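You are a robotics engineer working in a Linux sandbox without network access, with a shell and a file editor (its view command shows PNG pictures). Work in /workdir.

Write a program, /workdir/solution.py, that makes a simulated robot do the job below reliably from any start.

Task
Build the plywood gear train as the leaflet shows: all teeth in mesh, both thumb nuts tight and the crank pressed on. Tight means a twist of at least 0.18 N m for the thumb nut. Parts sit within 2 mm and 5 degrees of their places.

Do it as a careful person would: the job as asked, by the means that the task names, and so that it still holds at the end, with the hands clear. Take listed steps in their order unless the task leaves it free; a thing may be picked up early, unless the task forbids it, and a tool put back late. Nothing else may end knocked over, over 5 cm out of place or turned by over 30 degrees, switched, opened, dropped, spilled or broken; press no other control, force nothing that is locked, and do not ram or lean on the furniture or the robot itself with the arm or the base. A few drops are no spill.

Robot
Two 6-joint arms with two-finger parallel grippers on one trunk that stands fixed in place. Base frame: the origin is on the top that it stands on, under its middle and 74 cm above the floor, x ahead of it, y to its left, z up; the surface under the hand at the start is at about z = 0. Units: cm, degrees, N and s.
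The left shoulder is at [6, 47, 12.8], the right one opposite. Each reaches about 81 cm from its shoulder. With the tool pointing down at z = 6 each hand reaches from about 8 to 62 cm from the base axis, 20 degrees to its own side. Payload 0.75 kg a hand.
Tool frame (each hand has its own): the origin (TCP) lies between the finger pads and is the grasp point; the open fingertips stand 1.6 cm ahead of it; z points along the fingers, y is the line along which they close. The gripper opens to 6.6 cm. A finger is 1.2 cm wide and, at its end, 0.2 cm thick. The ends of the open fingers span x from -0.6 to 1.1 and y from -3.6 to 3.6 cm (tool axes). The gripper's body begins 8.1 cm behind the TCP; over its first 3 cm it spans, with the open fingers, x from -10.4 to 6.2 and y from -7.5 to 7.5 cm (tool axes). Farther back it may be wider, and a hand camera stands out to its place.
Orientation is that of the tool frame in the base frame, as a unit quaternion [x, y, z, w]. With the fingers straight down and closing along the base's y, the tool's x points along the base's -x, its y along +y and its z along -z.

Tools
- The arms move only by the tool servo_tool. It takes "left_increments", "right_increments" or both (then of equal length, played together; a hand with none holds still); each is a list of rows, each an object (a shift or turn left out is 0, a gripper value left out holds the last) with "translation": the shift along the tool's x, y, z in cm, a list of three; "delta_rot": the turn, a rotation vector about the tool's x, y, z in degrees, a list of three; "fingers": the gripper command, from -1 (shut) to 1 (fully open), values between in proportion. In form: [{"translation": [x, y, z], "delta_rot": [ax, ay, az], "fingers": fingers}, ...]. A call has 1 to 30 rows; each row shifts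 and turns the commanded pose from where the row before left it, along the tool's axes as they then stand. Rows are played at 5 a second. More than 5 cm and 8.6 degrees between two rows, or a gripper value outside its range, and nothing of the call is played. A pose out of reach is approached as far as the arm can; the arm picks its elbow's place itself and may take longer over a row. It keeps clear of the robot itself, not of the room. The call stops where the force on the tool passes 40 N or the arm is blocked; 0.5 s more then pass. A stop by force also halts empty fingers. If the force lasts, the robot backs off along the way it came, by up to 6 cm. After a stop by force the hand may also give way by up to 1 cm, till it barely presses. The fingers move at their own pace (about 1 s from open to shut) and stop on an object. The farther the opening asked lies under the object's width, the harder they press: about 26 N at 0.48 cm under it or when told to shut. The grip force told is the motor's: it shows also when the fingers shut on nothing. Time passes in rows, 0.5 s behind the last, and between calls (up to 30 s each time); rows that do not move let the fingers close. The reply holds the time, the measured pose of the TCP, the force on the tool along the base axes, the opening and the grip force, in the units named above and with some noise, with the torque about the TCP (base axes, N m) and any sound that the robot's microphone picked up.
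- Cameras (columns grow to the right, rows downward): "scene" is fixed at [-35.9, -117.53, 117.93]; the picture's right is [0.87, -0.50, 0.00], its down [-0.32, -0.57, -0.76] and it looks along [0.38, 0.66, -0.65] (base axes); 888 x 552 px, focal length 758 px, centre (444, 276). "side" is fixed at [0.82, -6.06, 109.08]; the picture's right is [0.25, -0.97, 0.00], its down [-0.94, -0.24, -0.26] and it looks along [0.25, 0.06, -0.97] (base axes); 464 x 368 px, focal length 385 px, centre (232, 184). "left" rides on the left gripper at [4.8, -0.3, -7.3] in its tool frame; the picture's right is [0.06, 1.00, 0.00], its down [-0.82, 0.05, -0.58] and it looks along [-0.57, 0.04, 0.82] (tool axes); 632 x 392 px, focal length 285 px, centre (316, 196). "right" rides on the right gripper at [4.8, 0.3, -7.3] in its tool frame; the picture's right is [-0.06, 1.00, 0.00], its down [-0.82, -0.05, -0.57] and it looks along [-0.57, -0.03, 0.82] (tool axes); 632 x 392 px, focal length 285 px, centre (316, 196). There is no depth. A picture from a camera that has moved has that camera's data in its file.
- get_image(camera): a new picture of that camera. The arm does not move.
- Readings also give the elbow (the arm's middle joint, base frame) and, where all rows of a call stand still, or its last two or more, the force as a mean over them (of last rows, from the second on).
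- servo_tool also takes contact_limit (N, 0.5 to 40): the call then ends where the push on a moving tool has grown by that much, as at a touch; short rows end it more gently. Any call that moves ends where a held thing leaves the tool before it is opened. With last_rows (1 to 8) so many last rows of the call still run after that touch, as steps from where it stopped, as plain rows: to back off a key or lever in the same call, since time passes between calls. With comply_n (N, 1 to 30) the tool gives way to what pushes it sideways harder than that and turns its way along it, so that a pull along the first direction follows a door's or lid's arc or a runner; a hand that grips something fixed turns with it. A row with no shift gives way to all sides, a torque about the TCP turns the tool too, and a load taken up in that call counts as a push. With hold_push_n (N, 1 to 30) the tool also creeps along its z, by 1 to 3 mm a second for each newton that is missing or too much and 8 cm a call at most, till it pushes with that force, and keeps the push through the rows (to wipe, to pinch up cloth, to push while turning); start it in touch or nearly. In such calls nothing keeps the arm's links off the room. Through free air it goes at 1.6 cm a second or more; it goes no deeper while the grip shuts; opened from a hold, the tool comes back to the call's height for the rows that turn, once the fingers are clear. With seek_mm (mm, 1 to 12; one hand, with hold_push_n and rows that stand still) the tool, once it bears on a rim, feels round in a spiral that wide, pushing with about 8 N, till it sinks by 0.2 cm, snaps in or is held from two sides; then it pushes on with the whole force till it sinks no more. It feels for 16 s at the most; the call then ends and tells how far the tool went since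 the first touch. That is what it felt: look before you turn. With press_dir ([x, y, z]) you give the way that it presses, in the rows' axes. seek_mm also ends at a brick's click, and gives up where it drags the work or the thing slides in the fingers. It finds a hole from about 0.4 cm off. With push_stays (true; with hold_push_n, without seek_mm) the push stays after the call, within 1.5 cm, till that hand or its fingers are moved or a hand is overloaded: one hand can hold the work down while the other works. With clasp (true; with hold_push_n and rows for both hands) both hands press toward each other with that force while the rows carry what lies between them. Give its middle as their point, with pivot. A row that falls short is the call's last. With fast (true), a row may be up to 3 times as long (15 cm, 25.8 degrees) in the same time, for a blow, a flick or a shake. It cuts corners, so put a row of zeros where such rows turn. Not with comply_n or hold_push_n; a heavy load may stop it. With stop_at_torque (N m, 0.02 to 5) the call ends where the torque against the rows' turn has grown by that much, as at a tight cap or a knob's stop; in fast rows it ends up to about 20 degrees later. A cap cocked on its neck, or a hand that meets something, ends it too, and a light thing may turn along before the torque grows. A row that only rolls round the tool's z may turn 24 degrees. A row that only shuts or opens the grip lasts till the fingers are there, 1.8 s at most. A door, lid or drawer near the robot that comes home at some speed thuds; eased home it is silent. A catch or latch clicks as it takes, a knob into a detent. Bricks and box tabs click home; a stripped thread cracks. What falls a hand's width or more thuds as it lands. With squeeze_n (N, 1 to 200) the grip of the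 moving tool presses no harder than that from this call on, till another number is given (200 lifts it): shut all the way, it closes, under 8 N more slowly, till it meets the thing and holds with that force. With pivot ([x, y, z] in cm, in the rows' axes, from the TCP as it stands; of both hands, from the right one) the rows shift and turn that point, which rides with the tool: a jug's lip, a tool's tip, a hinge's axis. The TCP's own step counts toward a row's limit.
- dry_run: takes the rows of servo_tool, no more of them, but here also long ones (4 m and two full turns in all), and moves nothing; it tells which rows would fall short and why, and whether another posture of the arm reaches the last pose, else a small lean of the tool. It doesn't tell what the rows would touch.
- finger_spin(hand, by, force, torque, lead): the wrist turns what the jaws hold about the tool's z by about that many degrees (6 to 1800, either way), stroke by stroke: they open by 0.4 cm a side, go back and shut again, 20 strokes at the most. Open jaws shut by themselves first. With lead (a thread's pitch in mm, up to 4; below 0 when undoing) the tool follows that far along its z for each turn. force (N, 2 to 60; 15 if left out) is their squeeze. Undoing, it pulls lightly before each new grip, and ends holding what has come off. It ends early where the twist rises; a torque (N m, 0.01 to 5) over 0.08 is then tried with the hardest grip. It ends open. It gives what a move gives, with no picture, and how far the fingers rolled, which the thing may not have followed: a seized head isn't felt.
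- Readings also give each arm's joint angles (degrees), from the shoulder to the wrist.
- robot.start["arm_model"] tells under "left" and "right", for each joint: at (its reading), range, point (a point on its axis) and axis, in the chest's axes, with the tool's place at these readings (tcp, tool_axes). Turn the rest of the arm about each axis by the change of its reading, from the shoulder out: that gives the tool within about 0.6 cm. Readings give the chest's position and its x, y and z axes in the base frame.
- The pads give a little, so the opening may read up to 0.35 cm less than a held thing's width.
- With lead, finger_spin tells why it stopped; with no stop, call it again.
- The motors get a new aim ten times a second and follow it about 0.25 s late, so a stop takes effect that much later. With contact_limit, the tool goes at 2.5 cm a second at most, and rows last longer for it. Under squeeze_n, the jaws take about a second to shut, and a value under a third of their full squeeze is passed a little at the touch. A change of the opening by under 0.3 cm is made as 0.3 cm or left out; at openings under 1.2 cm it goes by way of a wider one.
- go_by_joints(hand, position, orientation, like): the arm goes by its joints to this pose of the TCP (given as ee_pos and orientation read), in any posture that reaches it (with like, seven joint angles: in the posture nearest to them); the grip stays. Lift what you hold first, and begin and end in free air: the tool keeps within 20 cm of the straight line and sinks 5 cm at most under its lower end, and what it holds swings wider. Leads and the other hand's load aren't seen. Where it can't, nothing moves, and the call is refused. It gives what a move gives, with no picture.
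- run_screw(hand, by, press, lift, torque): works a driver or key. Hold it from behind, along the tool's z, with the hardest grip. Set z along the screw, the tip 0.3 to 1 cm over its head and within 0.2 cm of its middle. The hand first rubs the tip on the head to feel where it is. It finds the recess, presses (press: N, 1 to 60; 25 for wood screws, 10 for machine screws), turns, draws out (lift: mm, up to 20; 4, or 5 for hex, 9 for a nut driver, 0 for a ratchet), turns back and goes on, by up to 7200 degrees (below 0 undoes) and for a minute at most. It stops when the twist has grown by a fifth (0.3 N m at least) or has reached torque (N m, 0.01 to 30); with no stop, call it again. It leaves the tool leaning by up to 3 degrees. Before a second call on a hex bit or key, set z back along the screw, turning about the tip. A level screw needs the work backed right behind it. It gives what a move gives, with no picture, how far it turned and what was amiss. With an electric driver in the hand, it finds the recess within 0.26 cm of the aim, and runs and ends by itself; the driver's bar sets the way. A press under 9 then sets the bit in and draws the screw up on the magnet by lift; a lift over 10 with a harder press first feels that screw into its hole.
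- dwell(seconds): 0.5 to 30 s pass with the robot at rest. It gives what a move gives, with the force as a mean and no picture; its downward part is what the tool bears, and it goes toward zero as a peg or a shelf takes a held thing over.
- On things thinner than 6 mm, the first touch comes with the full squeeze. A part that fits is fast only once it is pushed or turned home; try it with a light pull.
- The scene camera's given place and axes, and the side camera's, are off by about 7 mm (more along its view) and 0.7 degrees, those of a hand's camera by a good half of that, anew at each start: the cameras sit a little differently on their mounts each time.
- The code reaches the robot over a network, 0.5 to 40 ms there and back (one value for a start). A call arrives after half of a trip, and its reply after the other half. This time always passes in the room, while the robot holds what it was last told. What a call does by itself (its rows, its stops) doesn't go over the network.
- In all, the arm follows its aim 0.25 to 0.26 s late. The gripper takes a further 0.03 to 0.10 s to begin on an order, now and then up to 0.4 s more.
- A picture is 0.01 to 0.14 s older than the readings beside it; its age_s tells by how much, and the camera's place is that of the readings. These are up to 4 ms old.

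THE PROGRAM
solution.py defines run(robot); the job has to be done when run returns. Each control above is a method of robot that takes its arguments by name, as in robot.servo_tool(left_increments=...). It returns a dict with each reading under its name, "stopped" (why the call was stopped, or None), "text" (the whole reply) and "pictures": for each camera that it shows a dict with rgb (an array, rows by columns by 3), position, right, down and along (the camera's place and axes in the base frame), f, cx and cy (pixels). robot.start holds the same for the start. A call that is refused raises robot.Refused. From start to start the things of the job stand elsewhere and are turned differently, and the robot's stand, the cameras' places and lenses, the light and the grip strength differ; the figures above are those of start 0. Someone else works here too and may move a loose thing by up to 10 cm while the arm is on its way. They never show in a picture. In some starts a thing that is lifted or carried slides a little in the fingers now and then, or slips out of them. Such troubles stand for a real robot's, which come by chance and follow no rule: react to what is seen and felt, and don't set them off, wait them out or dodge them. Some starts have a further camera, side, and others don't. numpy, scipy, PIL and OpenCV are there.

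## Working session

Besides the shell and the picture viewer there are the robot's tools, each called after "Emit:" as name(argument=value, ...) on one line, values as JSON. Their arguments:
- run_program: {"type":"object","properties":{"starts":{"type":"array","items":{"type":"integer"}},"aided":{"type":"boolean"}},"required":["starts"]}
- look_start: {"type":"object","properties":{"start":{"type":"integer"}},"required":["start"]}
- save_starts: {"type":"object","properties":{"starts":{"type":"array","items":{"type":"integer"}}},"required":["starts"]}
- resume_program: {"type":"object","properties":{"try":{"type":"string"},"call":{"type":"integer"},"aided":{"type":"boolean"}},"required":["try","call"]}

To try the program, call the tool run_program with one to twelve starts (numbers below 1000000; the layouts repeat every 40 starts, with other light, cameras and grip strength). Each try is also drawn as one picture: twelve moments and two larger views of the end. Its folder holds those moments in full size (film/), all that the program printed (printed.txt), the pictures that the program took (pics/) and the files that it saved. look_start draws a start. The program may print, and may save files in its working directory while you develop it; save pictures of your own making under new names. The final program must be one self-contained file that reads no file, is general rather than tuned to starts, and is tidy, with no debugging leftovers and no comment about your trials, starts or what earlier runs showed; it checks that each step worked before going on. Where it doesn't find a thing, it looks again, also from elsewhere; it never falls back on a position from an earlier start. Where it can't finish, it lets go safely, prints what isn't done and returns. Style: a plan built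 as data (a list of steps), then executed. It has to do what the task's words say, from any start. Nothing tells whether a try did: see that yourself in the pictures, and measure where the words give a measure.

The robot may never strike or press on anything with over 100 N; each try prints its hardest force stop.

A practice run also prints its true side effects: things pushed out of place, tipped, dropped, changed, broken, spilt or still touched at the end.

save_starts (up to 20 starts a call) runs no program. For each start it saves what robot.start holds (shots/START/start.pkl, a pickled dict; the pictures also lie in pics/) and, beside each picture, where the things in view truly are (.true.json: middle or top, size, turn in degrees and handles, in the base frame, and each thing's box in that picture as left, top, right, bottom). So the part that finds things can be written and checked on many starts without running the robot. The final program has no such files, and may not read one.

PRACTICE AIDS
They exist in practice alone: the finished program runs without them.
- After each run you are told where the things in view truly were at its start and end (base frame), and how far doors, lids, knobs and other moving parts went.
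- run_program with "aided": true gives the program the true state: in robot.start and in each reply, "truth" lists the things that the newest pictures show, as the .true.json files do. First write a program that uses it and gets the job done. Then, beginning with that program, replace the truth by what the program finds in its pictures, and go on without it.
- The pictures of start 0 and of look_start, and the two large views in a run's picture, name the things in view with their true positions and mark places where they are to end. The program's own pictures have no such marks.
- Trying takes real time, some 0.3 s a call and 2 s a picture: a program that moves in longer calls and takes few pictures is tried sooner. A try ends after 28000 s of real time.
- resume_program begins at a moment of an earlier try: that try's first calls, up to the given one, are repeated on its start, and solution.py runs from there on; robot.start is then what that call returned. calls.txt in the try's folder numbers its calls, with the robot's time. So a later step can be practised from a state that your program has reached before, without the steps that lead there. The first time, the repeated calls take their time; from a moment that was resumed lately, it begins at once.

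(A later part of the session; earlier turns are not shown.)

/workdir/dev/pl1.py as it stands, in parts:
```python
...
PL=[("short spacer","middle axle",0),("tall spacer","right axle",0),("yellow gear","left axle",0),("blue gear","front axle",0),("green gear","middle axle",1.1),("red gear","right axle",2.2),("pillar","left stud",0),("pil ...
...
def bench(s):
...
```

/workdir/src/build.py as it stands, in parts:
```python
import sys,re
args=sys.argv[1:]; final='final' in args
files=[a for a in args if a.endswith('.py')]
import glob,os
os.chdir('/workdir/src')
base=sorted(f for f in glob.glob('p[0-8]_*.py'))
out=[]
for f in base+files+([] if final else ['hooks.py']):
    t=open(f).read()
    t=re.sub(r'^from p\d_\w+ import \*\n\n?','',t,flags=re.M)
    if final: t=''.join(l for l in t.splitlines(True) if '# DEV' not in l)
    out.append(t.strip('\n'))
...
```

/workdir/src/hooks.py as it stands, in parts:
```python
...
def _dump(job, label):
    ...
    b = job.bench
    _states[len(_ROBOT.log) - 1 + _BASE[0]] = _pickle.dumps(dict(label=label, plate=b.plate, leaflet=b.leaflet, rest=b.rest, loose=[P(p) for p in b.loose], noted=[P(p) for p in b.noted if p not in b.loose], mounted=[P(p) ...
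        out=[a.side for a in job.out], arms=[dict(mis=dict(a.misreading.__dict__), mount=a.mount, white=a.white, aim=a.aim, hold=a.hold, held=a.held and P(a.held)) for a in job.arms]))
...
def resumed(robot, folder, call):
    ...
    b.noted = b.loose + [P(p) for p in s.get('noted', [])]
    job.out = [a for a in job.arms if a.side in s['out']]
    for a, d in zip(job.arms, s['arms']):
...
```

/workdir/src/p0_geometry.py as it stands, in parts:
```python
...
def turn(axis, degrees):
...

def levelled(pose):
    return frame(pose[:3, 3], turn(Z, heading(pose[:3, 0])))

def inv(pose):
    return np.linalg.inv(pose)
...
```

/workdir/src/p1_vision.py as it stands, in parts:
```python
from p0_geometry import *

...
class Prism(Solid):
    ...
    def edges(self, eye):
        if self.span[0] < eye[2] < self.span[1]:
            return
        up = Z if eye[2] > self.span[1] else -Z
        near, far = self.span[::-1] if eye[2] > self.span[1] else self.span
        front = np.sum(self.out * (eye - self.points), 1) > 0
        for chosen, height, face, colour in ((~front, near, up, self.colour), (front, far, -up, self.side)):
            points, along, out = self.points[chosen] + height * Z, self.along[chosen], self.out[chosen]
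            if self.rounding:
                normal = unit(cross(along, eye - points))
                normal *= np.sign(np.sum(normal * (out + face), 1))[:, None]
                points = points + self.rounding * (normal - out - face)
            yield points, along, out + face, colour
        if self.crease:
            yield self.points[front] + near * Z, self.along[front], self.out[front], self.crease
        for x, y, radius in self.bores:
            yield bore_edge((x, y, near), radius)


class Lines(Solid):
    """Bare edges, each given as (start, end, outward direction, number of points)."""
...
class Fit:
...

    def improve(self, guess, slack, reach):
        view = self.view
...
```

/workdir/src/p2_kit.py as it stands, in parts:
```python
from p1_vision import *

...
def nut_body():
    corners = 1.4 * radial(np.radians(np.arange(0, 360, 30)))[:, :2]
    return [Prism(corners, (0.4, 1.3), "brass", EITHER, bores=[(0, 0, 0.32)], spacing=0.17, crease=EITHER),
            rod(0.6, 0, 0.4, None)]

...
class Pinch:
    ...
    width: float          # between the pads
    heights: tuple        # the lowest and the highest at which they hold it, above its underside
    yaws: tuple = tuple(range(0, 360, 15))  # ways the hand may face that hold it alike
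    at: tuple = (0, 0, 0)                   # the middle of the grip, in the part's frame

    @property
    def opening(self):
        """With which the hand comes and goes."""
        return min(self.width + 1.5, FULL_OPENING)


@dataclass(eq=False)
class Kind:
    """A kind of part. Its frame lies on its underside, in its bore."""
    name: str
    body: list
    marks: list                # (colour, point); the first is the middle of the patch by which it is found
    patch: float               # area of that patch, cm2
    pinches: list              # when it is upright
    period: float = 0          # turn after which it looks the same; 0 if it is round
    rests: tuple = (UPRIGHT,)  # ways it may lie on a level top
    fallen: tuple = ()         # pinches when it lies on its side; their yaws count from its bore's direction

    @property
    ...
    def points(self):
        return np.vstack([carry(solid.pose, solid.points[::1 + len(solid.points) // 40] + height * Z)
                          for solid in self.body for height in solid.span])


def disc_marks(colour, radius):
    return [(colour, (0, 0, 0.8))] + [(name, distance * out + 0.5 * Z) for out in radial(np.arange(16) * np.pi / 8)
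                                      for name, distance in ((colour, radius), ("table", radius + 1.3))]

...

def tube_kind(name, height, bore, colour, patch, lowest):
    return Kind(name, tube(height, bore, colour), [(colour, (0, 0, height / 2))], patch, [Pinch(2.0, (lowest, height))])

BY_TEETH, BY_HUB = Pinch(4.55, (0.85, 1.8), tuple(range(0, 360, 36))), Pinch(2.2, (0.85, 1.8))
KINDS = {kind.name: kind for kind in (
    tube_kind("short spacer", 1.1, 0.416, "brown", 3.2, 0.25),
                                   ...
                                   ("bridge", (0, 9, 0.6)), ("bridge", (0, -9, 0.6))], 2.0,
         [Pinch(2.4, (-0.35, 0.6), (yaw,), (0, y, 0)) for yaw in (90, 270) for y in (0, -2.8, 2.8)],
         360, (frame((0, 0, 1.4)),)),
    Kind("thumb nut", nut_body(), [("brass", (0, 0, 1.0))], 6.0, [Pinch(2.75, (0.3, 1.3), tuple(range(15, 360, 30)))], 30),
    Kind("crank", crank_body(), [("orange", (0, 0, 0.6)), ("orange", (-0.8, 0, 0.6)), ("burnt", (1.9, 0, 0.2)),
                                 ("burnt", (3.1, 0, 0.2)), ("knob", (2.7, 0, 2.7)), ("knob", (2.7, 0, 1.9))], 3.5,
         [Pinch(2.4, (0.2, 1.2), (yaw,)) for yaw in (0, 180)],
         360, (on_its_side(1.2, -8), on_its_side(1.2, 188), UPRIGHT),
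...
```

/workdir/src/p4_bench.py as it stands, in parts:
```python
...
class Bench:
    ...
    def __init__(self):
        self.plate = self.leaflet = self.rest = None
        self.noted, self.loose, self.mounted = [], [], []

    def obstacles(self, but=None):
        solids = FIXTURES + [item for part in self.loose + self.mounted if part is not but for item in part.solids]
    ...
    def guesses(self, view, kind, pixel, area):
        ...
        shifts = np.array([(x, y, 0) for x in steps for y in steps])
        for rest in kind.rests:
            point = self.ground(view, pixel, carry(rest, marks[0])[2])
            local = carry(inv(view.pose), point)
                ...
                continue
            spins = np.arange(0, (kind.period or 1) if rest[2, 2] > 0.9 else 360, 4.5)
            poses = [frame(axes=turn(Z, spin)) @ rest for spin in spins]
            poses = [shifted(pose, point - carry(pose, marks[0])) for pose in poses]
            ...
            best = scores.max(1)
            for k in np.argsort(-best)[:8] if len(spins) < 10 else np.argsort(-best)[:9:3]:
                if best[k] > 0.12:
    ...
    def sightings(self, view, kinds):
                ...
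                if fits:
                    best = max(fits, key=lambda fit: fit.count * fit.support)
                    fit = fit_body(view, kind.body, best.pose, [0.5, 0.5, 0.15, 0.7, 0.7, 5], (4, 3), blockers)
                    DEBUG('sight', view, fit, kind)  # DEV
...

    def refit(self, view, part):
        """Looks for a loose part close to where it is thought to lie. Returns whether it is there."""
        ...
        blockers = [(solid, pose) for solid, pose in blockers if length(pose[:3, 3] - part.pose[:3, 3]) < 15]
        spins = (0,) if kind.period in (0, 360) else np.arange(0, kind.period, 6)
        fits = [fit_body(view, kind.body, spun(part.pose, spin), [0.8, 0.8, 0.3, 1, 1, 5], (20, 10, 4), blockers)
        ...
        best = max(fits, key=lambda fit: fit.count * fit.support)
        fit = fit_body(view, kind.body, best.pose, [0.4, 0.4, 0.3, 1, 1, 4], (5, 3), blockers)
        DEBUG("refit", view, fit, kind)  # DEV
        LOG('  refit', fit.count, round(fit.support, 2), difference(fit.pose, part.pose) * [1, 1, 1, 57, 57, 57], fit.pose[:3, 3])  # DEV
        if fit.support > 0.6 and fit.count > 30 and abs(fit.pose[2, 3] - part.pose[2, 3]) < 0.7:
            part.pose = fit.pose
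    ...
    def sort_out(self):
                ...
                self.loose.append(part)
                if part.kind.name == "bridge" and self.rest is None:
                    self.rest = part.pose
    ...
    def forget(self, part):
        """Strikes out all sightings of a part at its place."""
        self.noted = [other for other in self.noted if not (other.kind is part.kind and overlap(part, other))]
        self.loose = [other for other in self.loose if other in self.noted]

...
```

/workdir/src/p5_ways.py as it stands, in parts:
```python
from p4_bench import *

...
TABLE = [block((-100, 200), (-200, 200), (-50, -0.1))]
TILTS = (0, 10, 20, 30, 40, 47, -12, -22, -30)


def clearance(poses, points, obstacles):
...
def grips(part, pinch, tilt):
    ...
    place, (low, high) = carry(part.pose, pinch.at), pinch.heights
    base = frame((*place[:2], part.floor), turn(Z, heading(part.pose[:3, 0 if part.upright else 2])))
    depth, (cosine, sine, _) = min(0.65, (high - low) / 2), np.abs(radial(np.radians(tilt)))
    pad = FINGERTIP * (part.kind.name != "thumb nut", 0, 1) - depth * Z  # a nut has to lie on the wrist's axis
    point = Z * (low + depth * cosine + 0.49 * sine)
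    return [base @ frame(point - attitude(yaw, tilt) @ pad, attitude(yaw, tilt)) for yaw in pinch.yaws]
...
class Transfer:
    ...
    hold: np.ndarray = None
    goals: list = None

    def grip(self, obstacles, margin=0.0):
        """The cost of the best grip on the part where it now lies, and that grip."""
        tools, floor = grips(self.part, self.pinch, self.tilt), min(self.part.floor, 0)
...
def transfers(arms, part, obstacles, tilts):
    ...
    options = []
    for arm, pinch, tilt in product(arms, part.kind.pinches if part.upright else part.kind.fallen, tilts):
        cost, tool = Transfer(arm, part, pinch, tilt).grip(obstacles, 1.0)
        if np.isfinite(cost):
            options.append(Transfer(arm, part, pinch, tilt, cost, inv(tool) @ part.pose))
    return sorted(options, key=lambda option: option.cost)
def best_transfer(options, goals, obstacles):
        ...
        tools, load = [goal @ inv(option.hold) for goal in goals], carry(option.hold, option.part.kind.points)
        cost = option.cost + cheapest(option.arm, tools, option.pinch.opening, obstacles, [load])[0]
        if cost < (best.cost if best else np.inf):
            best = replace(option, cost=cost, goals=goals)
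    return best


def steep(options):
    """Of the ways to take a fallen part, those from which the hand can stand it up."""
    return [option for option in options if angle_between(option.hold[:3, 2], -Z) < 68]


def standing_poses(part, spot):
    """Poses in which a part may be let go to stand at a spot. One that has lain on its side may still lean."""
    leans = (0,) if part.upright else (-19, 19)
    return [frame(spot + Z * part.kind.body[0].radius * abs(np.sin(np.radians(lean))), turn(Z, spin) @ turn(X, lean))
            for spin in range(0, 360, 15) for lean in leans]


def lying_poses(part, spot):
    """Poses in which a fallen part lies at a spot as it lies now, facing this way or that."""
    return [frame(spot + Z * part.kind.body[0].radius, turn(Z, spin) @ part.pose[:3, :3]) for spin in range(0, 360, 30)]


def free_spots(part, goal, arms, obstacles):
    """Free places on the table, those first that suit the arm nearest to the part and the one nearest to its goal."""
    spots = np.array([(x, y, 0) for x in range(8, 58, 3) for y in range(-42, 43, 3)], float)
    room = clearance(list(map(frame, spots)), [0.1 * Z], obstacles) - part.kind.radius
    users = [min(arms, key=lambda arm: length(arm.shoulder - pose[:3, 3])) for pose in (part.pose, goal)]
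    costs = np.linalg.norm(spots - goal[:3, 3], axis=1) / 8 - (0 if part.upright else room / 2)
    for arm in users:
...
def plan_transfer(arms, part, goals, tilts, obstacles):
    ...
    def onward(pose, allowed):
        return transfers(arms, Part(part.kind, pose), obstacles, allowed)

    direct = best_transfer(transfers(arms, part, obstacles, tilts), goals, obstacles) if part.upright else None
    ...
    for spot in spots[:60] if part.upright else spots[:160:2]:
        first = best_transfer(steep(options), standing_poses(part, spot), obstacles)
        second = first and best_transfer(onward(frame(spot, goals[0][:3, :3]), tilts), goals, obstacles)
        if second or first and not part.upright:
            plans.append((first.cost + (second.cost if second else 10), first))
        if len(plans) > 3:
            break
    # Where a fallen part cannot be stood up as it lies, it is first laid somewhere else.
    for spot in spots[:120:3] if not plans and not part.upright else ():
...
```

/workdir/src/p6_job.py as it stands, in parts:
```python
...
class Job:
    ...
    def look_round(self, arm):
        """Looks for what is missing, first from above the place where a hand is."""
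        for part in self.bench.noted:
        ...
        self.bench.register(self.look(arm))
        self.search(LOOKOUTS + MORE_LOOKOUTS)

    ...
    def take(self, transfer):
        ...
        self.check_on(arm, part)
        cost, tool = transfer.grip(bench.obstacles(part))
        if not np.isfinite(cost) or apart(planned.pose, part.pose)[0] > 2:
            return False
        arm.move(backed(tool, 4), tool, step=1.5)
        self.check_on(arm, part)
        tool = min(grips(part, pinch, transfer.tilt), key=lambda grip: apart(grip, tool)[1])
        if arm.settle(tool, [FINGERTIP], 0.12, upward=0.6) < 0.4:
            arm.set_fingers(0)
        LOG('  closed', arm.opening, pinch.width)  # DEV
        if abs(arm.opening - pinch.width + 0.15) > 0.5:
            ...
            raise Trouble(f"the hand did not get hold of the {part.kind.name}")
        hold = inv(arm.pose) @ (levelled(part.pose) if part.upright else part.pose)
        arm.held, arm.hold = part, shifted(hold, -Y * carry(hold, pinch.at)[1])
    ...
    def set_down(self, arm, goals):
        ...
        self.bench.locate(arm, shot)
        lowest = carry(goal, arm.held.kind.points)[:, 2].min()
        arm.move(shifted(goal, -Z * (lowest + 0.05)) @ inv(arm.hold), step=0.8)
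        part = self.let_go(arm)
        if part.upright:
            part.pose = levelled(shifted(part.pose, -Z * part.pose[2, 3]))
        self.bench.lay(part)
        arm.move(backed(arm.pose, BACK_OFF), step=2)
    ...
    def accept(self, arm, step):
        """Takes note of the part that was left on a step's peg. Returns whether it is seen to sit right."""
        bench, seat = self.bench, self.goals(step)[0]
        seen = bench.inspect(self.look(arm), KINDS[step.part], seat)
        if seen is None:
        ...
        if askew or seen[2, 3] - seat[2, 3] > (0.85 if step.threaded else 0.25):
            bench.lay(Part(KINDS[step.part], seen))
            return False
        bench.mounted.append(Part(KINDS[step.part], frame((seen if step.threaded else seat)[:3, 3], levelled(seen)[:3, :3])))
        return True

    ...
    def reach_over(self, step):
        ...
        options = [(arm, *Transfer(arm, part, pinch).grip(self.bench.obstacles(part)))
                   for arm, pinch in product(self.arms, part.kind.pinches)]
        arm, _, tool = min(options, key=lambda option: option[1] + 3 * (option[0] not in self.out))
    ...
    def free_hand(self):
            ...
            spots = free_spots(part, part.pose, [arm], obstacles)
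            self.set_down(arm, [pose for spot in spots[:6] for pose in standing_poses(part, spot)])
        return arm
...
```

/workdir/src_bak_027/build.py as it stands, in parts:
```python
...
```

View /workdir/tmp/m.png

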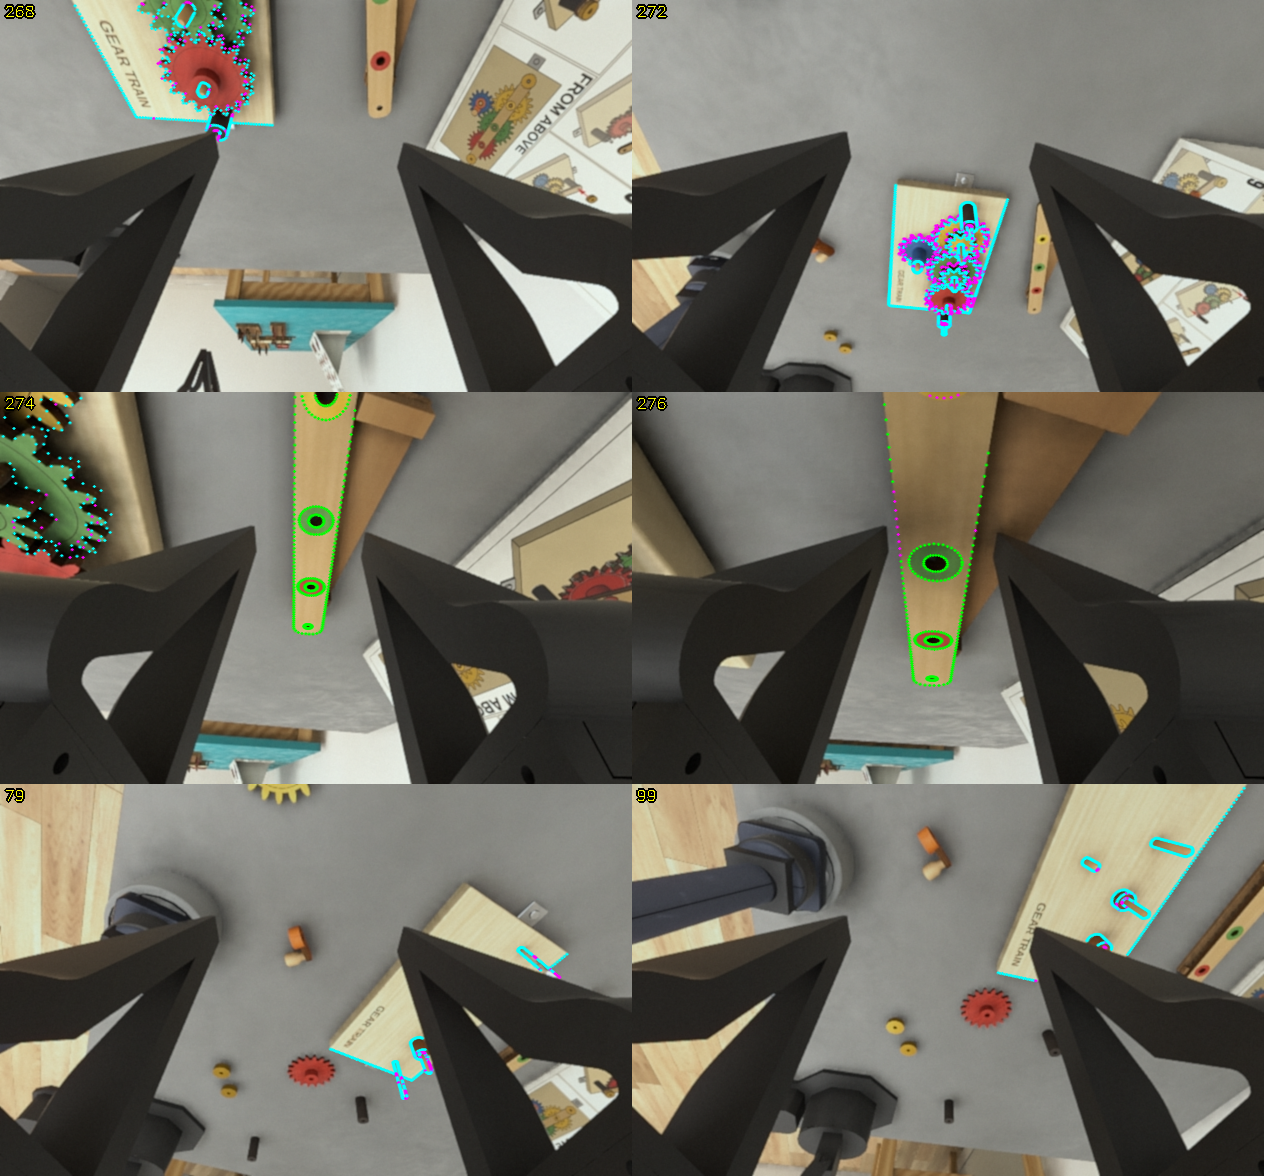

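```bash
cd /workdir; python - <<'EOF'
def sub(f, a, b):
    t=open(f).read(); assert t.count(a)==1, (f,a,t.count(a)); open(f,'w').write(t.replace(a,b))
def between(f,a,b,new):
    t=open(f).read(); i=t.index(a); j=t.index(b,i) if b else len(t); open(f,'w').write(t[:i]+new+t[j:])
G,V,K,A,B,W,J=[f'src/{x}.py' for x in ('p0_geometry','p1_vision','p2_kit','p3_arm','p4_bench','p5_ways','p6_job')]
between(G,'def levelled(pose):','def inv(','''def stance(pose):
    """1 if the z axis of a pose points up, -1 if it points down, 0 if it lies on its side."""
    return int(np.round(0.71 * pose[2, 2]))


def levelled(pose):
    """The nearest pose whose z axis is exactly vertical or horizontal."""
    axis = pose[:3, 2]
    level = stance(pose) * Z if stance(pose) else unit(axis * (1, 1, 0))
    return frame(pose[:3, 3], turn(unit(cross(axis, level)), angle_between(axis, level)) @ pose[:3, :3])


''')
between(V,'''        if self.span[0] < eye[2] < self.span[1]:
            return''','class Lines','''        front = np.sum(self.out * (eye - self.points), 1) > 0
        for height, face in zip(self.span, (-Z, Z)):
            seen = (eye[2] - height) * face[2] > 0
            points, along, out = (values[front != seen] for values in (self.points + height * Z, self.along, self.out))
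            if self.rounding:
                normal = unit(cross(along, eye - points))
                normal *= np.sign(np.sum(normal * (out + face), 1))[:, None]
                points = points + self.rounding * (normal - out - face)
            yield points, along, out + face, self.colour if seen else self.side
            if seen:
                yield self.points[front] + height * Z, self.along[front], self.out[front], self.crease
                yield from (bore_edge((x, y, height), radius) for x, y, radius in self.bores)


''')
sub(K,'np.radians(np.arange(0, 360, 30)))[:, :2]\n    return [Prism(corners, (0.4','np.radians(np.arange(15, 360, 30)))[:, :2]\n    return [Prism(corners, (0.4')
sub(K,'rod(0.6, 0, 0.4, None)]','rod(0.8, 0, 0.4, EITHER, bore=0.32)]')
sub(K,'''    heights: tuple        # the lowest and the highest at which they hold it, above its underside
    yaws: tuple = tuple(range(0, 360, 15))  # ways the hand may face that hold it alike
    at: tuple = (0, 0, 0)                   # the middle of the grip, in the part's frame
''','''    heights: tuple        # the lowest and the highest at which they hold it, above what it lies on
    yaws: tuple = tuple(range(0, 360, 15))  # ways the hand may face that hold it alike, from its x or its fallen bore
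    at: tuple = (0, 0, 0)                   # the middle of the grip, in the part's frame
    stance: int = 1                         # in which the part is taken so
    across: float = 0.28                    # the middle of the grip along the tool's x
''')
sub(K,'''    pinches: list              # when it is upright
''','''    pinches: list
''')
sub(K,'''    fallen: tuple = ()         # pinches when it lies on its side; their yaws count from its bore's direction
''','''    spills: tuple = ()         # further ways in which it may come to rest after a fall
''')
sub(K,'''                          for solid in self.body for height in solid.span])
''','''                          for solid in self.body for height in solid.span])

    def squared(self, hold):
        """Of the poses in a hand in which it looks the same, the one whose x is nearest to the fingers' closing line."""
        return max((spun(hold, spin) for spin in np.arange(0, 179, self.period or 15)), key=lambda pose: abs(pose[1, 0]))
''')
between(K,'def tube_kind(','BY_TEETH','''def fallen(width, low, yaws, at):
    """Pinches for a part that lies on its side."""
    return [Pinch(width, (low, low + 1.8), (yaw,), at, 0) for yaw in yaws]


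def tube_kind(name, height, bore, colour, patch, lowest):
    pinches = [Pinch(2.0, (lowest, height)), *fallen(2.0, 0.25, (0, 180), (0, 0, max(height - 0.8, 0.65 * height))),
               *fallen(height, 0.25, (90, 270), (0, 0, height / 2))]
    return Kind(name, tube(height, bore, colour), [(colour, (0, 0, height / 2))], patch, pinches, spills=(on_its_side(1),))


''')
sub(K,'''         360, (frame((0, 0, 1.4)),)),
    Kind("thumb nut", nut_body(), [("brass", (0, 0, 1.0))], 6.0, [Pinch(2.75, (0.3, 1.3), tuple(range(15, 360, 30)))], 30),
''','''         360, (frame((0, 0, 1.4)),), (frame((0, 0, 0.7)), UPRIGHT)),
    Kind("thumb nut", nut_body(), [("brass", (0, 0, 0.9))], 6.0,
         [replace(BY_FLATS, heights=(0.3, 1.3), across=0), BY_FLATS, *fallen(2.75, 0.55, (0, 180), (0, 0, 0.9))],
         30, spills=(on_its_side(1.35), frame((0, 0, 1.3), turn(X, 180)))),
''')
sub(K,'''KINDS = {kind.name''','''BY_FLATS = Pinch(2.75, (0.12, 0.9), tuple(range(0, 360, 30)), stance=-1)
KINDS = {kind.name''')
sub(K,'[replace(BY_FLATS, heights=(0.3, 1.3), across=0), BY_FLATS, *fallen(2.75, 0.55, (0, 180), (0, 0, 0.9))],','''[BY_FLATS, replace(BY_FLATS, heights=(0.12, 0.9), stance=-1, across=0.28),
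          *fallen(2.75, 0.55, (0, 180), (0, 0, 0.9))],''')
sub(K,'BY_FLATS = Pinch(2.75, (0.12, 0.9), tuple(range(0, 360, 30)), stance=-1)',"BY_FLATS = Pinch(2.75, (0.3, 1.3), tuple(range(0, 360, 30)), across=0)  # a nut has to lie on the wrist's axis")
between(K,'''         [Pinch(2.4, (0.2, 1.2), (yaw,)) for yaw in (0, 180)],''',')}\n','''         [*(Pinch(2.4, (0.2, 1.2), (yaw,)) for yaw in (0, 180)), *fallen(4.7, 0.2, (0, 180), (1.15, 0, 1.05)),
          *fallen(1.2, 0.2, (90, 270), (0, 0, 0.6))],
         360, (on_its_side(1.2, -8), on_its_side(1.2, 188), UPRIGHT)),
''')
between(K,'''    @property
    def upright(self):''',None,'''    @property
    def upright(self):
        return stance(self.pose) == 1

    @property
    def floor(self):
        """The height of what it lies on."""
        return carry(levelled(self.pose), self.kind.points)[:, 2].min()

    @property
    def pinches(self):
        return [pinch for pinch in self.kind.pinches if pinch.stance == stance(self.pose)]
''')
# bench
sub(B,'''        self.noted, self.loose, self.mounted = [], [], []
''','''        self.noted, self.loose, self.mounted = [], [], []
        self.stirred = set()  # kinds of which a loose part has been moved, and so may have fallen
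''')
sub(B,'''        for rest in kind.rests:
            point = self.ground''','''        for rest in kind.rests + kind.spills * (kind in self.stirred):
            point = self.ground''')
sub(B,'''            spins = np.arange(0, (kind.period or 1) if rest[2, 2] > 0.9 else 360, 4.5)
''','''            spins = np.arange(0, (kind.period or 1) if stance(rest) else 360, 4.5 if stance(rest) or marks[1:] else 20)
''')
sub(B,'if len(spins) < 10 else np.argsort(-best)[:9:3]:','if len(spins) < 20 else np.argsort(-best)[:9:3]:')
sub(B,'for k in np.argsort(-best)[:8] if','for k in np.argsort(-best) if')
between(B,'''        spins = (0,) if kind.period in (0, 360) else np.arange(0, kind.period, 6)''','''        fit = fit_body(view, kind.body, best.pose, [0.4''','''        poses = [spun(part.pose, spin) for spin in wrap(np.arange(0, kind.period % 360 or 1, 6), kind.period or 360)]
        fits = [fit_body(view, kind.body, pose, [0.8, 0.8, 0.3, 1, 1, 5], (20, 10, 4), blockers) for pose in poses]
        best = max(fits, key=lambda fit: fit.merit)
        if kind in self.stirred and kind.spills:
            fits = [fit_body(view, kind.body, pose, [0.8, 0.8, 0.3, 2, 2, 10], (20, 10, 4), blockers)
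                    for pose in self.tumbles(part)]
            best = max(best, *fits, key=lambda fit: fit.merit * (1.15 if fit is best else 1))
''')
sub(B,'''and abs(fit.pose[2, 3] - part.pose[2, 3]) < 0.7:''','''and abs(Part(kind, fit.pose).floor - part.floor) < 0.8:''')
sub(B,'''    def refit(self, view, part):''','''    def tumbles(self, part):
        """The other ways in which a part might lie at its place."""
        mark = part.kind.marks[0][1]
        middle = carry(part.pose, mark) * (1, 1, 0) + Z * PLATE_TOP * (part.floor > 1.5)
        for rest, spin in product(part.kind.rests + part.kind.spills, range(0, 360, 24)):
            pose = frame(axes=turn(Z, spin)) @ rest
            yield shifted(pose, middle - carry(pose, mark) * (1, 1, 0))

    def refit(self, view, part):''')
sub(B,'best = max(fits, key=lambda fit: fit.count * fit.support)\n                    fit =','best = max(fits, key=lambda fit: fit.merit)\n                    fit =')
sub(V,'''    def improve(self, guess, slack, reach):''','''    @property
    def merit(self):
        return self.count * self.support

    def improve(self, guess, slack, reach):''')
sub(B,'''if part.kind.name == "bridge" and self.rest is None:''','''if part.kind.name == "bridge" and abs(part.floor - part.kind.rests[0][2, 3]) < 0.6 or self.rest is None and part.kind.name == "bridge":''')
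sub(B,'''if part.kind.name == "bridge" and abs(part.floor - part.kind.rests[0][2, 3]) < 0.6 or self.rest is None and part.kind.name == "bridge":''','''if part.kind.name == "bridge" and (self.rest is None or abs(part.floor - 1.4) < 0.3):''')
sub(B,'''        """Strikes out all sightings of a part at its place."""
''','''        """Strikes out all sightings of a part at its place."""
        self.stirred.add(part.kind)
''')
# ways
between(W,'''    base = frame((*place[:2], part.floor)''','''    point = Z *''','''    base = frame((*place[:2], part.floor), turn(Z, heading(part.pose[:3, 0 if pinch.stance else 2])))
    low = low if part.floor > 0.85 else max(low, 0.12)
    depth, (cosine, sine, _) = min(0.65, (high - low) / 2), np.abs(radial(np.radians(tilt)))
    pad = np.array([pinch.across, 0, FINGERTIP[2] - depth])
''')
sub(W,'product(arms, part.kind.pinches if part.upright else part.kind.fallen, tilts)','product(arms, part.pinches, tilts)')
sub(W,'cost, inv(tool) @ part.pose))','cost, part.kind.squared(inv(tool) @ levelled(part.pose))))')
between(W,'def steep(options):','def free_spots','''def steep(options):
    """Of the ways to take a part, those from which the hand can turn it as far as it is to be righted."""
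    return [option for option in options if angle_between(option.hold[:3, 2], -Z) < LEANS[option.pinch.stance] + 51]


def poses_at(spot, kind, attitudes, step):
    """Poses in which a part touches the table at a spot, facing this way or that."""
    return [frame(spot - Z * (kind.points @ axes[2]).min(), turn(Z, spin) @ axes)
            for spin in range(0, 360, step) for axes in attitudes]


def righted_poses(part, spot):
    """Poses in which a part may be let go at a spot to stand, or, if it is upside down, to stay on its side."""
    lean = LEANS[stance(part.pose)]
    return poses_at(spot, part.kind, [turn(X, angle) for angle in {-lean, lean}], 15)


def lying_poses(part, spot):
    """Poses in which a part lies at a spot as it lies now."""
    return poses_at(spot, part.kind, [levelled(part.pose)[:3, :3]], 30)


''')
sub(W,'''TILTS = (0, 10, 20, 30, 40, 47, -12, -22, -30)
''','''TILTS = (0, 10, 20, 30, 40, 47, -12, -22, -30)
LEANS = {1: 0, 0: 19, -1: 100}  # by a part's stance: how far from upright it may be let go to come down better
''')
sub(W,'standing_poses(part, spot), obstacles)','righted_poses(part, spot), obstacles)')
sub(W,'cannot be stood up as it lies','cannot be righted as it lies')
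# job
sub(J,'''        cost, tool = transfer.grip(bench.obstacles(part))
        if not np.isfinite(cost) or apart(planned.pose, part.pose)[0] > 2:
            return False
        arm.move(backed(tool, 4), tool, step=1.5)
        self.check_on(arm, part)
''','''        cost, tool = transfer.grip(bench.obstacles(part))
        if not np.isfinite(cost) or not part.lies_like(planned):
            return False
        arm.move(backed(tool, 4), tool, step=1.5)
        self.check_on(arm, part)
        if not part.lies_like(planned):
            arm.move(backed(tool, BACK_OFF), step=2)
            return False
''')
sub(K,'''    @property
    def pinches(self):''','''    def lies_like(self, other):
        return apart(self.pose, other.pose)[0] < 2 and angle_between(self.pose[:3, 2], other.pose[:3, 2]) < 30

    @property
    def pinches(self):''')
sub(J,'hold = inv(arm.pose) @ (levelled(part.pose) if part.upright else part.pose)','hold = part.kind.squared(inv(arm.pose) @ levelled(part.pose))')
sub(J,'''        if part.upright:
            part.pose = levelled(shifted(part.pose, -Z * part.pose[2, 3]))
''','''        part.pose = levelled(shifted(part.pose, -Z * part.floor))
''')
sub(J,'''        lowest = carry(goal, arm.held.kind.points)[:, 2].min()
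        arm.move(shifted(goal, -Z * (lowest + 0.05)) @ inv(arm.hold), step=0.8)
''','''        arm.move(shifted(goal, -0.05 * Z) @ inv(arm.hold), step=0.8)
''')
sub(J,'for pose in standing_poses(part, spot)])','for pose in lying_poses(part, spot)])')
sub(J,'for arm, pinch in product(self.arms, part.kind.pinches)]','for arm, pinch in product(self.arms, part.pinches)]')
sub(J,'''        bench.mounted.append(Part(KINDS[step.part], frame((seen if step.threaded else seat)[:3, 3], levelled(seen)[:3, :3])))
''','''        bench.mounted.append(Part(kind, frame((seen if step.threaded else seat)[:3, 3], levelled(seen)[:3, :3])))
        bench.stirred.discard(kind)
''')
sub(J,'''        bench, seat = self.bench, self.goals(step)[0]
        seen = bench.inspect(self.look(arm), KINDS[step.part], seat)''','''        bench, kind, seat = self.bench, KINDS[step.part], self.goals(step)[0]
        seen = bench.inspect(self.look(arm), kind, seat)''')
sub(J,'bench.lay(Part(KINDS[step.part], seen))','bench.lay(Part(kind, seen))')
between(J,'''        """Looks for what is missing, first from above''','''        self.search(LOOKOUTS + MORE''','''        """Looks for what is missing, first from several sides about the place where a hand is."""
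        for part in self.bench.noted:
            part.trust = min(part.trust, 0.3 + 0.1 * part.trust)
        tools = [frame(arm.pose[:3, 3] * (1, 1, 0) + turn(Z, yaw) @ (-7, 0, 21), attitude(yaw, tilt))
                 for yaw in range(0, 360, 30) for tilt in (-6, 12)]
        while tools:
            cost, k = cheapest(arm, tools, FULL_OPENING, self.bench.obstacles())
            if not np.isfinite(cost):
                break
            self.travel(arm, tools[k], opening=FULL_OPENING)
            self.bench.register(self.look(arm))
            tools = [tool for tool in tools if self.bench.missing() and apart(tool, tools[k])[1] > 80]
''')
H='src/hooks.py'
sub(H,"dict(label=label, plate","dict(label=label, stirred=[k.name for k in b.stirred], plate")
sub(H,"    job.out = [a for","    b.stirred = {KINDS[n] for n in s.get('stirred', [])}\n    job.out = [a for")
EOF
python src/build.py; cat dev/rp.py dev/st.py dev/pl3.py | cut -c1-220
```

```text
1890 lines
import sys,pickle,glob,cv2,numpy as np
sys.path.insert(0,'/workdir/src'); sys.path.insert(0,'/workdir/dev')
from mont import montage
np.set_printoptions(precision=2,suppress=True,linewidth=200)
def load(d):
    log=pickle.load(open(d+'/log.pkl','rb'))
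    files={c:sorted(glob.glob(f'{d}/pics/*_{c}.png'),key=lambda f:int(f.split('/')[-1].split('_')[0])) for c in('left','right','scene','side')}
    for n,(name,kw,r) in enumerate(log):
        for c,p in (r.get('pictures') or {}).items():
            if c not in('left','right'): continue
            f=files[c].pop(0); p['rgb']=cv2.imread(f)[:,:,::-1]; p['n']=n; p['file']=f
    return log
class End(BaseException): pass
class Replay:
    class Refused(Exception): pass
    def __init__(s,d): s.log=load(d); s.start=s.log[0][2]; s.n=0
    def __getattr__(s,name):
        def call(**kw):
            s.n+=1
            if s.n>=len(s.log) or s.log[s.n][0]!=name: raise End(s.n)
            r=s.log[s.n][2]
            if 'refused' in r: raise s.Refused(r['refused'])
            return r
        return call
def draw(view,fits,s=2,gamma=0.8,crop=None):
    im=(np.clip(view.rgb[:,:,::-1]*0.48,0,1)**gamma*255).astype(np.uint8)
    im[view.clear==0]=im[view.clear==0]//2+np.uint8([50,0,0])
    im=cv2.resize(im,None,fx=s,fy=s,interpolation=cv2.INTER_CUBIC)
    for f in fits:
        if not hasattr(f,'debug'): continue
        for p,h in zip(*f.debug):
            cv2.circle(im,tuple(np.round(((p+.5)*s-.5)*8).astype(int)),8,(0,255,0) if h else (255,0,255),-1,cv2.LINE_AA,3)
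    if crop is not None:
        x,y,w,h=crop; x=int(np.clip(x-w/2,0,632-w));y=int(np.clip(y-h/2,0,392-h)); im=im[int(y*s):int((y+h)*s),int(x*s):int((x+w)*s)]
    return im
LAY=pickle.load(open('/workdir/dev/layouts.pkl','rb'))
NAME={'black pillar':'pillar','gear bridge':'bridge','orange crank':'crank'}
"""st.py RUN [call] : states"""
import pickle,sys,numpy as np
np.set_printoptions(precision=1,suppress=True,linewidth=200)
S=pickle.load(open(f'/workdir/runs/{sys.argv[1]}/states.pkl','rb'))
if len(sys.argv)<3:
    print([(k,pickle.loads(v)['label'][:28]) for k,v in S.items()])
else:
    s=pickle.loads(S[int(sys.argv[2])]); print(s['label'],'plate',s['plate'][:3,3],'leaflet',s['leaflet'][:3,3] if s['leaflet'] is not None else None)
    for key in ('loose','noted'):
        for n,p,t in s[key]:
            if len(sys.argv)<4 or sys.argv[3] in n: print(key,n,p[:3,3],'z',p[:3,2].round(2),'x',p[:3,0].round(2),round(t,2))
from pl1 import *
for s in map(int,sys.argv[1:]) if sys.argv[1:] else range(40):
    arms=[Arm(R,h) for h in('left','right')]; B=bench(s); t0=time.time()
    part=[p for p in B.loose if p.kind.name=='crank'][0]; B.loose=[part]
    for name,peg,z in PL[:-1]: B.mounted.append(Part(KINDS[name],B.plate@frame((*PEGS[peg][:2],z))))
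    goals=[spun(B.plate@frame((*PEGS['shaft'][:2],3.05)),-90)]; o=''
    for hop in range(5):
        T=plan_transfer(arms,part,goals,(0,10),B.obstacles(part))
        if T is None: o+='NONE!!!!'; break
        o+=f'{T.arm.side[0]}{T.tilt}w{T.pinch.width}({T.cost:.0f})'
        if T.goals is goals: break
        if len(T.goals)>1:
            k=cheapest(T.arm,[g@inv(T.hold) for g in T.goals],T.pinch.opening,B.obstacles(part),[carry(T.hold,part.kind.points)],margin=0)[1]
            part.pose=levelled(shifted(T.goals[k],-Z*T.goals[k][2,3]))
        else: part.pose=T.goals[0]
        o+=f'>{part.pose[:2,3].round().astype(int)}'
    print(s,o,f'{time.time()-t0:.0f}s',flush=True)
```

```bash
cd /workdir/dev; cat pl1.py | head -30 | cut -c1-200; cat > pl4.py <<'EOF'
from pl1 import *
def hops(arms,B,part,goals,tilts):
    o=''
    for hop in range(6):
        T=plan_transfer(arms,part,goals,tilts,B.obstacles(part))
        if T is None: return o+'NONE!!!!'
        o+=f'{T.arm.side[0]}{T.tilt}'+('w' if abs(T.pinch.width-part.kind.pinches[0].width)>.1 else '')+f'({T.cost:.0f})'
        if T.goals is goals: return o
        k=cheapest(T.arm,[g@inv(T.hold) for g in T.goals],T.pinch.opening,B.obstacles(part),[carry(T.hold,part.kind.points)],margin=0)[1]
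        part.pose=levelled(T.goals[k]); part.pose=shifted(part.pose,-Z*part.floor)
        o+=f'>{stance(part.pose)} '
    return o+'LONG!!!'
rng=np.random.default_rng(int(sys.argv[1]))
for s in rng.permutation(40)[:int(sys.argv[2])]:
    line=''; t0=time.time()
    for name,idx in (('short spacer',0),('tall spacer',1),('pillar',6),('bridge',8),('thumb nut',9),('thumb nut',9),('crank',len(PL)-1)):
        if len(sys.argv)>3 and sys.argv[3] not in name: continue
        arms=[Arm(R,h) for h in('left','right')]; B=bench(s)
        for n,peg,z in PL[:idx]:
            B.mounted.append(Part(KINDS[n],B.plate@frame((*PEGS[peg][:2],z)))); B.loose.remove([p for p in B.loose if p.kind.name==n][0])
        part=[p for p in B.loose if p.kind.name==name][0]; k=part.kind; n,peg,z=PL[idx]
        if name!='crank':
            rest=k.spills[-1 if name=='bridge' or 'nut:' in line else 0]
            for _ in range(100):
                pose=frame(part.pose[:3,3]*(1,1,0)+np.r_[rng.normal(0,3,2),0],turn(Z,heading(part.pose[:3,0])+rng.normal(0,10) if name=='bridge' else rng.uniform(0,360)))@rest
                if clearance([pose],k.points,B.obstacles(part)).min()>0: break
            part.pose=pose
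        seat=B.plate@frame((*PEGS[peg][:2],z))
        goals=[spun(seat,-90)] if name=='crank' else [seat] if name=='bridge' else [spun(seat,a) for a in range(0,360,12)]
        line+=f' | {name.split()[-1] if "spacer" not in name else name[:2]}:'+hops(arms,B,part,goals,{'crank':(0,10),'bridge':(0,10,20,30),'thumb nut':(0,)}.get(name,(0,10,20,-12)))
    print(s,line,f'{time.time()-t0:.0f}s',flush=True)
EOF
timeout 550 python pl4.py 1 10
```

```text
from rp import *
from p5_ways import *
import time
PL=[("short spacer","middle axle",0),("tall spacer","right axle",0),("yellow gear","left axle",0),("blue gear","front axle",0),("green gear","middle axle",1.1),("red gear","right axle",2.2),("pillar",
class R: start=pickle.load(open('/workdir/shots/0/start.pkl','rb'))
def bench(s):
    B=Bench(); B.plate=LAY[s]['plate']
    for t in LAY[s]['things']:
        n=NAME.get(t['name'],t['name']); c=np.array(t['centre'])
        if n=='leaflet': B.leaflet=frame((*c[:2],0),turn(Z,t['yaw']+90))@frame((-9.65,0,0))
        elif n=='crank':
            P=frame(axes=turn(Z,t['yaw']))@KINDS[n].rests[0]; P=shifted(P,(c-carry(P,(1.15,0,1.5)))*(1,1,0)); B.loose.append(Part(KINDS[n],P))
        elif n=='bridge': P=frame((*c[:2],1.4),turn(Z,t['yaw']+90)); B.loose.append(Part(KINDS[n],P)); B.rest=P
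        elif n in KINDS: B.loose.append(Part(KINDS[n],frame((*c[:2],0),turn(Z,t['yaw']))))
    return B
if __name__=='__main__':
  for s in map(int,sys.argv[1:]):
    arms=[Arm(R,h) for h in('left','right')]; B=bench(s); out=[]; t0=time.time()
    for name,peg,z in PL:
        G=B.plate@frame((*PEGS[peg][:2],z))
        goals=[G] if name=='bridge' else [spun(G,-90)] if name=='crank' else [spun(G,a) for a in range(0,360,18)]
        tilts=(0,) if name in('thumb nut','crank') else TILTS[:5] if name=='bridge' else (0,10,20,-12)
        part=min((p for p in B.loose if p.kind.name==name),key=lambda p:-p.pose[1,3]*np.sign(PEGS[peg][1] or 1)); o=name[:3]+':'
        for hop in range(4):
            T=plan_transfer(arms,part,goals,tilts,B.obstacles(part))
            if T is None: o+='NONE!!!!'; break
            o+=f'{T.arm.side[0]}{T.tilt}({T.cost:.0f})'
            if T.goals is goals: break
            part.pose=frame(T.goals[0][:3,3]*(1,1,0),turn(Z,37)) if len(T.goals)>1 else T.goals[0]; o+='>'
        B.loose.remove(part); part.pose=goals[0]; B.mounted.append(part); out.append(o)
9  | sh:r-30(9)>1 r0(2) | ta:l30(9)>1 r0(1) | pillar:r-30(9)>1 l0(1) | bridge:r0(8) | nut:r47(8)>1 l0(1) | nut:l47(10)>0 l0(3)>0 l-30(7)>1 l0(0) | crank:r-22w(9)>1 r10(2)>1 r10(2)>1 r10(2)>1 r10(2)>1 r10(2)>1 LONG!!! 39s
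23  | sh:r30(9)>0 l40(7)>1 l0(2) | ta:l-30(7)>1 r0(1) | pillar:r-30(7)>1 l0(1) | bridge:l0(5) | nut:l40(7)>1 l0(1) | nut:l47(9)>0 l-12(4)>0 r-30(7)>1 l0(1) | crank:l0w(1)>0 l-30w(7)>1 l0(5) 49s
17  | sh:l0(1)>0 l-30(7)>1 l0(2) | ta:l-30(6)>1 r0(2) | pillar:l0(3)>0 l-30(7)>1 l0(0) | bridge:NONE!!!! | nut:r-30(12)>1 l0(1) | nut:r47(10)>0 r0(2)>0 l-22(7)>1 l0(0) | crank:r-30w(7)>1 l0(5) 39s
28  | sh:r-22(10)>1 r0(2) | ta:l-30(6)>1 r0(1) | pillar:r-30(6)>1 l0(1) | bridge:r0(8) | nut:NONE!!!! | nut:r-30(10)>0 l-12(4)>0 l-30(7)>1 l0(0) | crank:r-22w(8)>1 r0(5) 36s
0  | sh:l47(11)>1 r0(2) | ta:l-30(7)>1 r0(1) | pillar:r-22(12)>1 l0(1) | bridge:l30(11) | nut:r30(10)>1 l0(1) | nut:r47(10)>0 l10(3)>0 l-30(7)>1 l0(0) | crank:r40w(7)>1 r0(4) 35s
7  | sh:NONE!!!! | ta:l30(6)>1 l0(1) | pillar:l40(5)>1 l0(1) | bridge:l0(5) | nut:NONE!!!! | nut:r-30(12)>0 l-12(3)>0 l40(7)>1 l0(0) | crank:r-22w(8)>1 l0(6) 28s
6  | sh:l-22(9)>1 l0(2) | ta:l30(11)>1 r0(1) | pillar:r30(6)>1 l0(1) | bridge:l30(10) | nut:r40(7)>1 l0(1) | nut:r-30(9)>0 r40(7)>1 l0(1) | crank:r0w(2)>0 l-22w(7)>1 l0(5) 40s
22  | sh:l-30(7)>1 r0(2) | ta:l10(2)>0 r-30(7)>1 r0(0) | pillar:r30(5)>0 l30(7)>1 l0(0) | bridge:NONE!!!! | nut:r-30(7)>1 l0(1) | nut:r47(11)>0 l10(3)>0 l-30(6)>1 l0(0) | crank:r0w(1)>0 r-30w(8)>1 r0(5) 53s
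15  | sh:NONE!!!! | ta:l30(7)>1 l0(0) | pillar:r-30(7)>1 l0(1) | bridge:l0(5) | nut:r0(1)>0 l40(7)>1 l0(1) | nut:l47(8)>0 l10(4)>0 l-30(6)>1 l0(0) | crank:r40w(7)>1 l0(4) 45s
16  | sh:NONE!!!! | ta:l-22(11)>1 r0(1) | pillar:l0(4)>0 l-30(6)>1 l0(0) | bridge:NONE!!!! | nut:r20(3)>0 l-22(8)>1 l0(0) | nut:r47(10)>0 l-12(4)>0 l-30(7)>1 l0(0) | crank:r-22w(13)>1 l0(7) 30s
```

```bash
cd /workdir; python - <<'EOF'
def sub(f, a, b):
    t=open(f).read(); assert t.count(a)==1, (f,a,t.count(a)); open(f,'w').write(t.replace(a,b))
def between(f,a,b,new):
    t=open(f).read(); i=t.index(a); j=t.index(b,i) if b else len(t); open(f,'w').write(t[:i]+new+t[j:])
G,V,K,A,B,W,J=[f'src/{x}.py' for x in ('p0_geometry','p1_vision','p2_kit','p3_arm','p4_bench','p5_ways','p6_job')]
sub(W,'''    goals: list = None

''','''    goals: list = None
    goal: np.ndarray = None  # the easiest of them

''')
sub(W,'''        cost = option.cost + cheapest(option.arm, tools, option.pinch.opening, obstacles, [load])[0]
        if cost < (best.cost if best else np.inf):
            best = replace(option, cost=cost, goals=goals)
''','''        cost, k = cheapest(option.arm, tools, option.pinch.opening, obstacles, [load])
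        if option.cost + cost < (best.cost if best else np.inf):
            best = replace(option, cost=option.cost + cost, goals=goals, goal=goals[k])
''')
between(W,'''        second = first and best_transfer(onward(frame(spot''','''        if len(plans) > 3:''','''        second = first and best_transfer(onward(levelled(first.goal), tilts), goals, obstacles)
        if second or first and not part.upright:
            if part.kind.period == 360:
                first.goals = [goal for goal in first.goals if apart(goal, first.goal)[1] < 20]
            plans.append((first.cost + (second.cost if second else 10), first))
''')
sub(W,'''        return transfers(arms, Part(part.kind, pose), obstacles, allowed)
''','''        moved = Part(part.kind, levelled(pose))
        return transfers(arms, replace(moved, pose=shifted(moved.pose, -Z * moved.floor)), obstacles, allowed)
''')
sub(W,'onward(levelled(first.goal), tilts)','onward(first.goal, tilts)')
sub(K,'for y in (0, -2.8, 2.8)],','for y in (0, -2.8, 2.8, -8.5, 8.5)],')
sub('dev/pl4.py',"        if T is None: return o+'NONE!!!!'\n","""        if T is None:
            O=transfers(arms,part,B.obstacles(part),TILTS)
            return o+f'NONE!!!! at {part.pose[:2,3].round()} h{heading(part.pose[:3,2]):.0f} room {clearance([part.pose],part.kind.points,B.obstacles(part)).min():.1f} opts {[(t.arm.side[0],t.tilt,t.pinch.width) for t in O][:5]}'
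""")
EOF
cd dev; timeout 570 python pl4.py 1 10 | grep -o '^[0-9]* \|[a-z]*:NONE[^|]*\|crank.*' | tr '\n' ' ' | sed 's/s \([0-9]\)/s\n\1/g'
```

```text
9  crank:r-22w(10)>1 r0(3) 35s
23  crank:l0w(1)>0 r40w(7)>1 l0(4) 50s
17  crank:r-30w(7)>1 l0(3) 44s
28  nut:NONE!!!! at [ 22. -10.] h50 room 0.6 opts []  crank:r40w(8)>1 r0(4) 32s
0  crank:r40w(7)>1 r0(4) 30s
7  sh:NONE!!!! at [48. 20.] h82 room 2.6 opts [('l', 30, 1.1), ('l', 20, 1.1), ('l', -12, 1.1), ('l', -22, 1.1), ('l', -30, 1.1)]  nut:NONE!!!! at [ 13. -38.] h0 room 0.8 opts []  crank:r-22w(8)>1 l0(4) 24s
6  crank:r0w(2)>0 l-30w(8)>1 l0(4) 35s
22  crank:r0w(1)>0 r-30w(8)>1 r0(4) 45s
15  sh:NONE!!!! at [6. 6.] h82 room 3.0 opts [('l', -30, 1.1), ('r', -30, 1.1), ('l', -22, 1.1), ('r', -22, 1.1), ('l', 47, 1.1)]  crank:r40w(7)>1 l0(4) 43s
16  sh:NONE!!!! at [18. -2.] h51 room 0.8 opts []  bridge:NONE!!!! at [47.  1.] h0 room 0.4 opts []  crank:r-22w(13)>1 l10(5) 27s 
```

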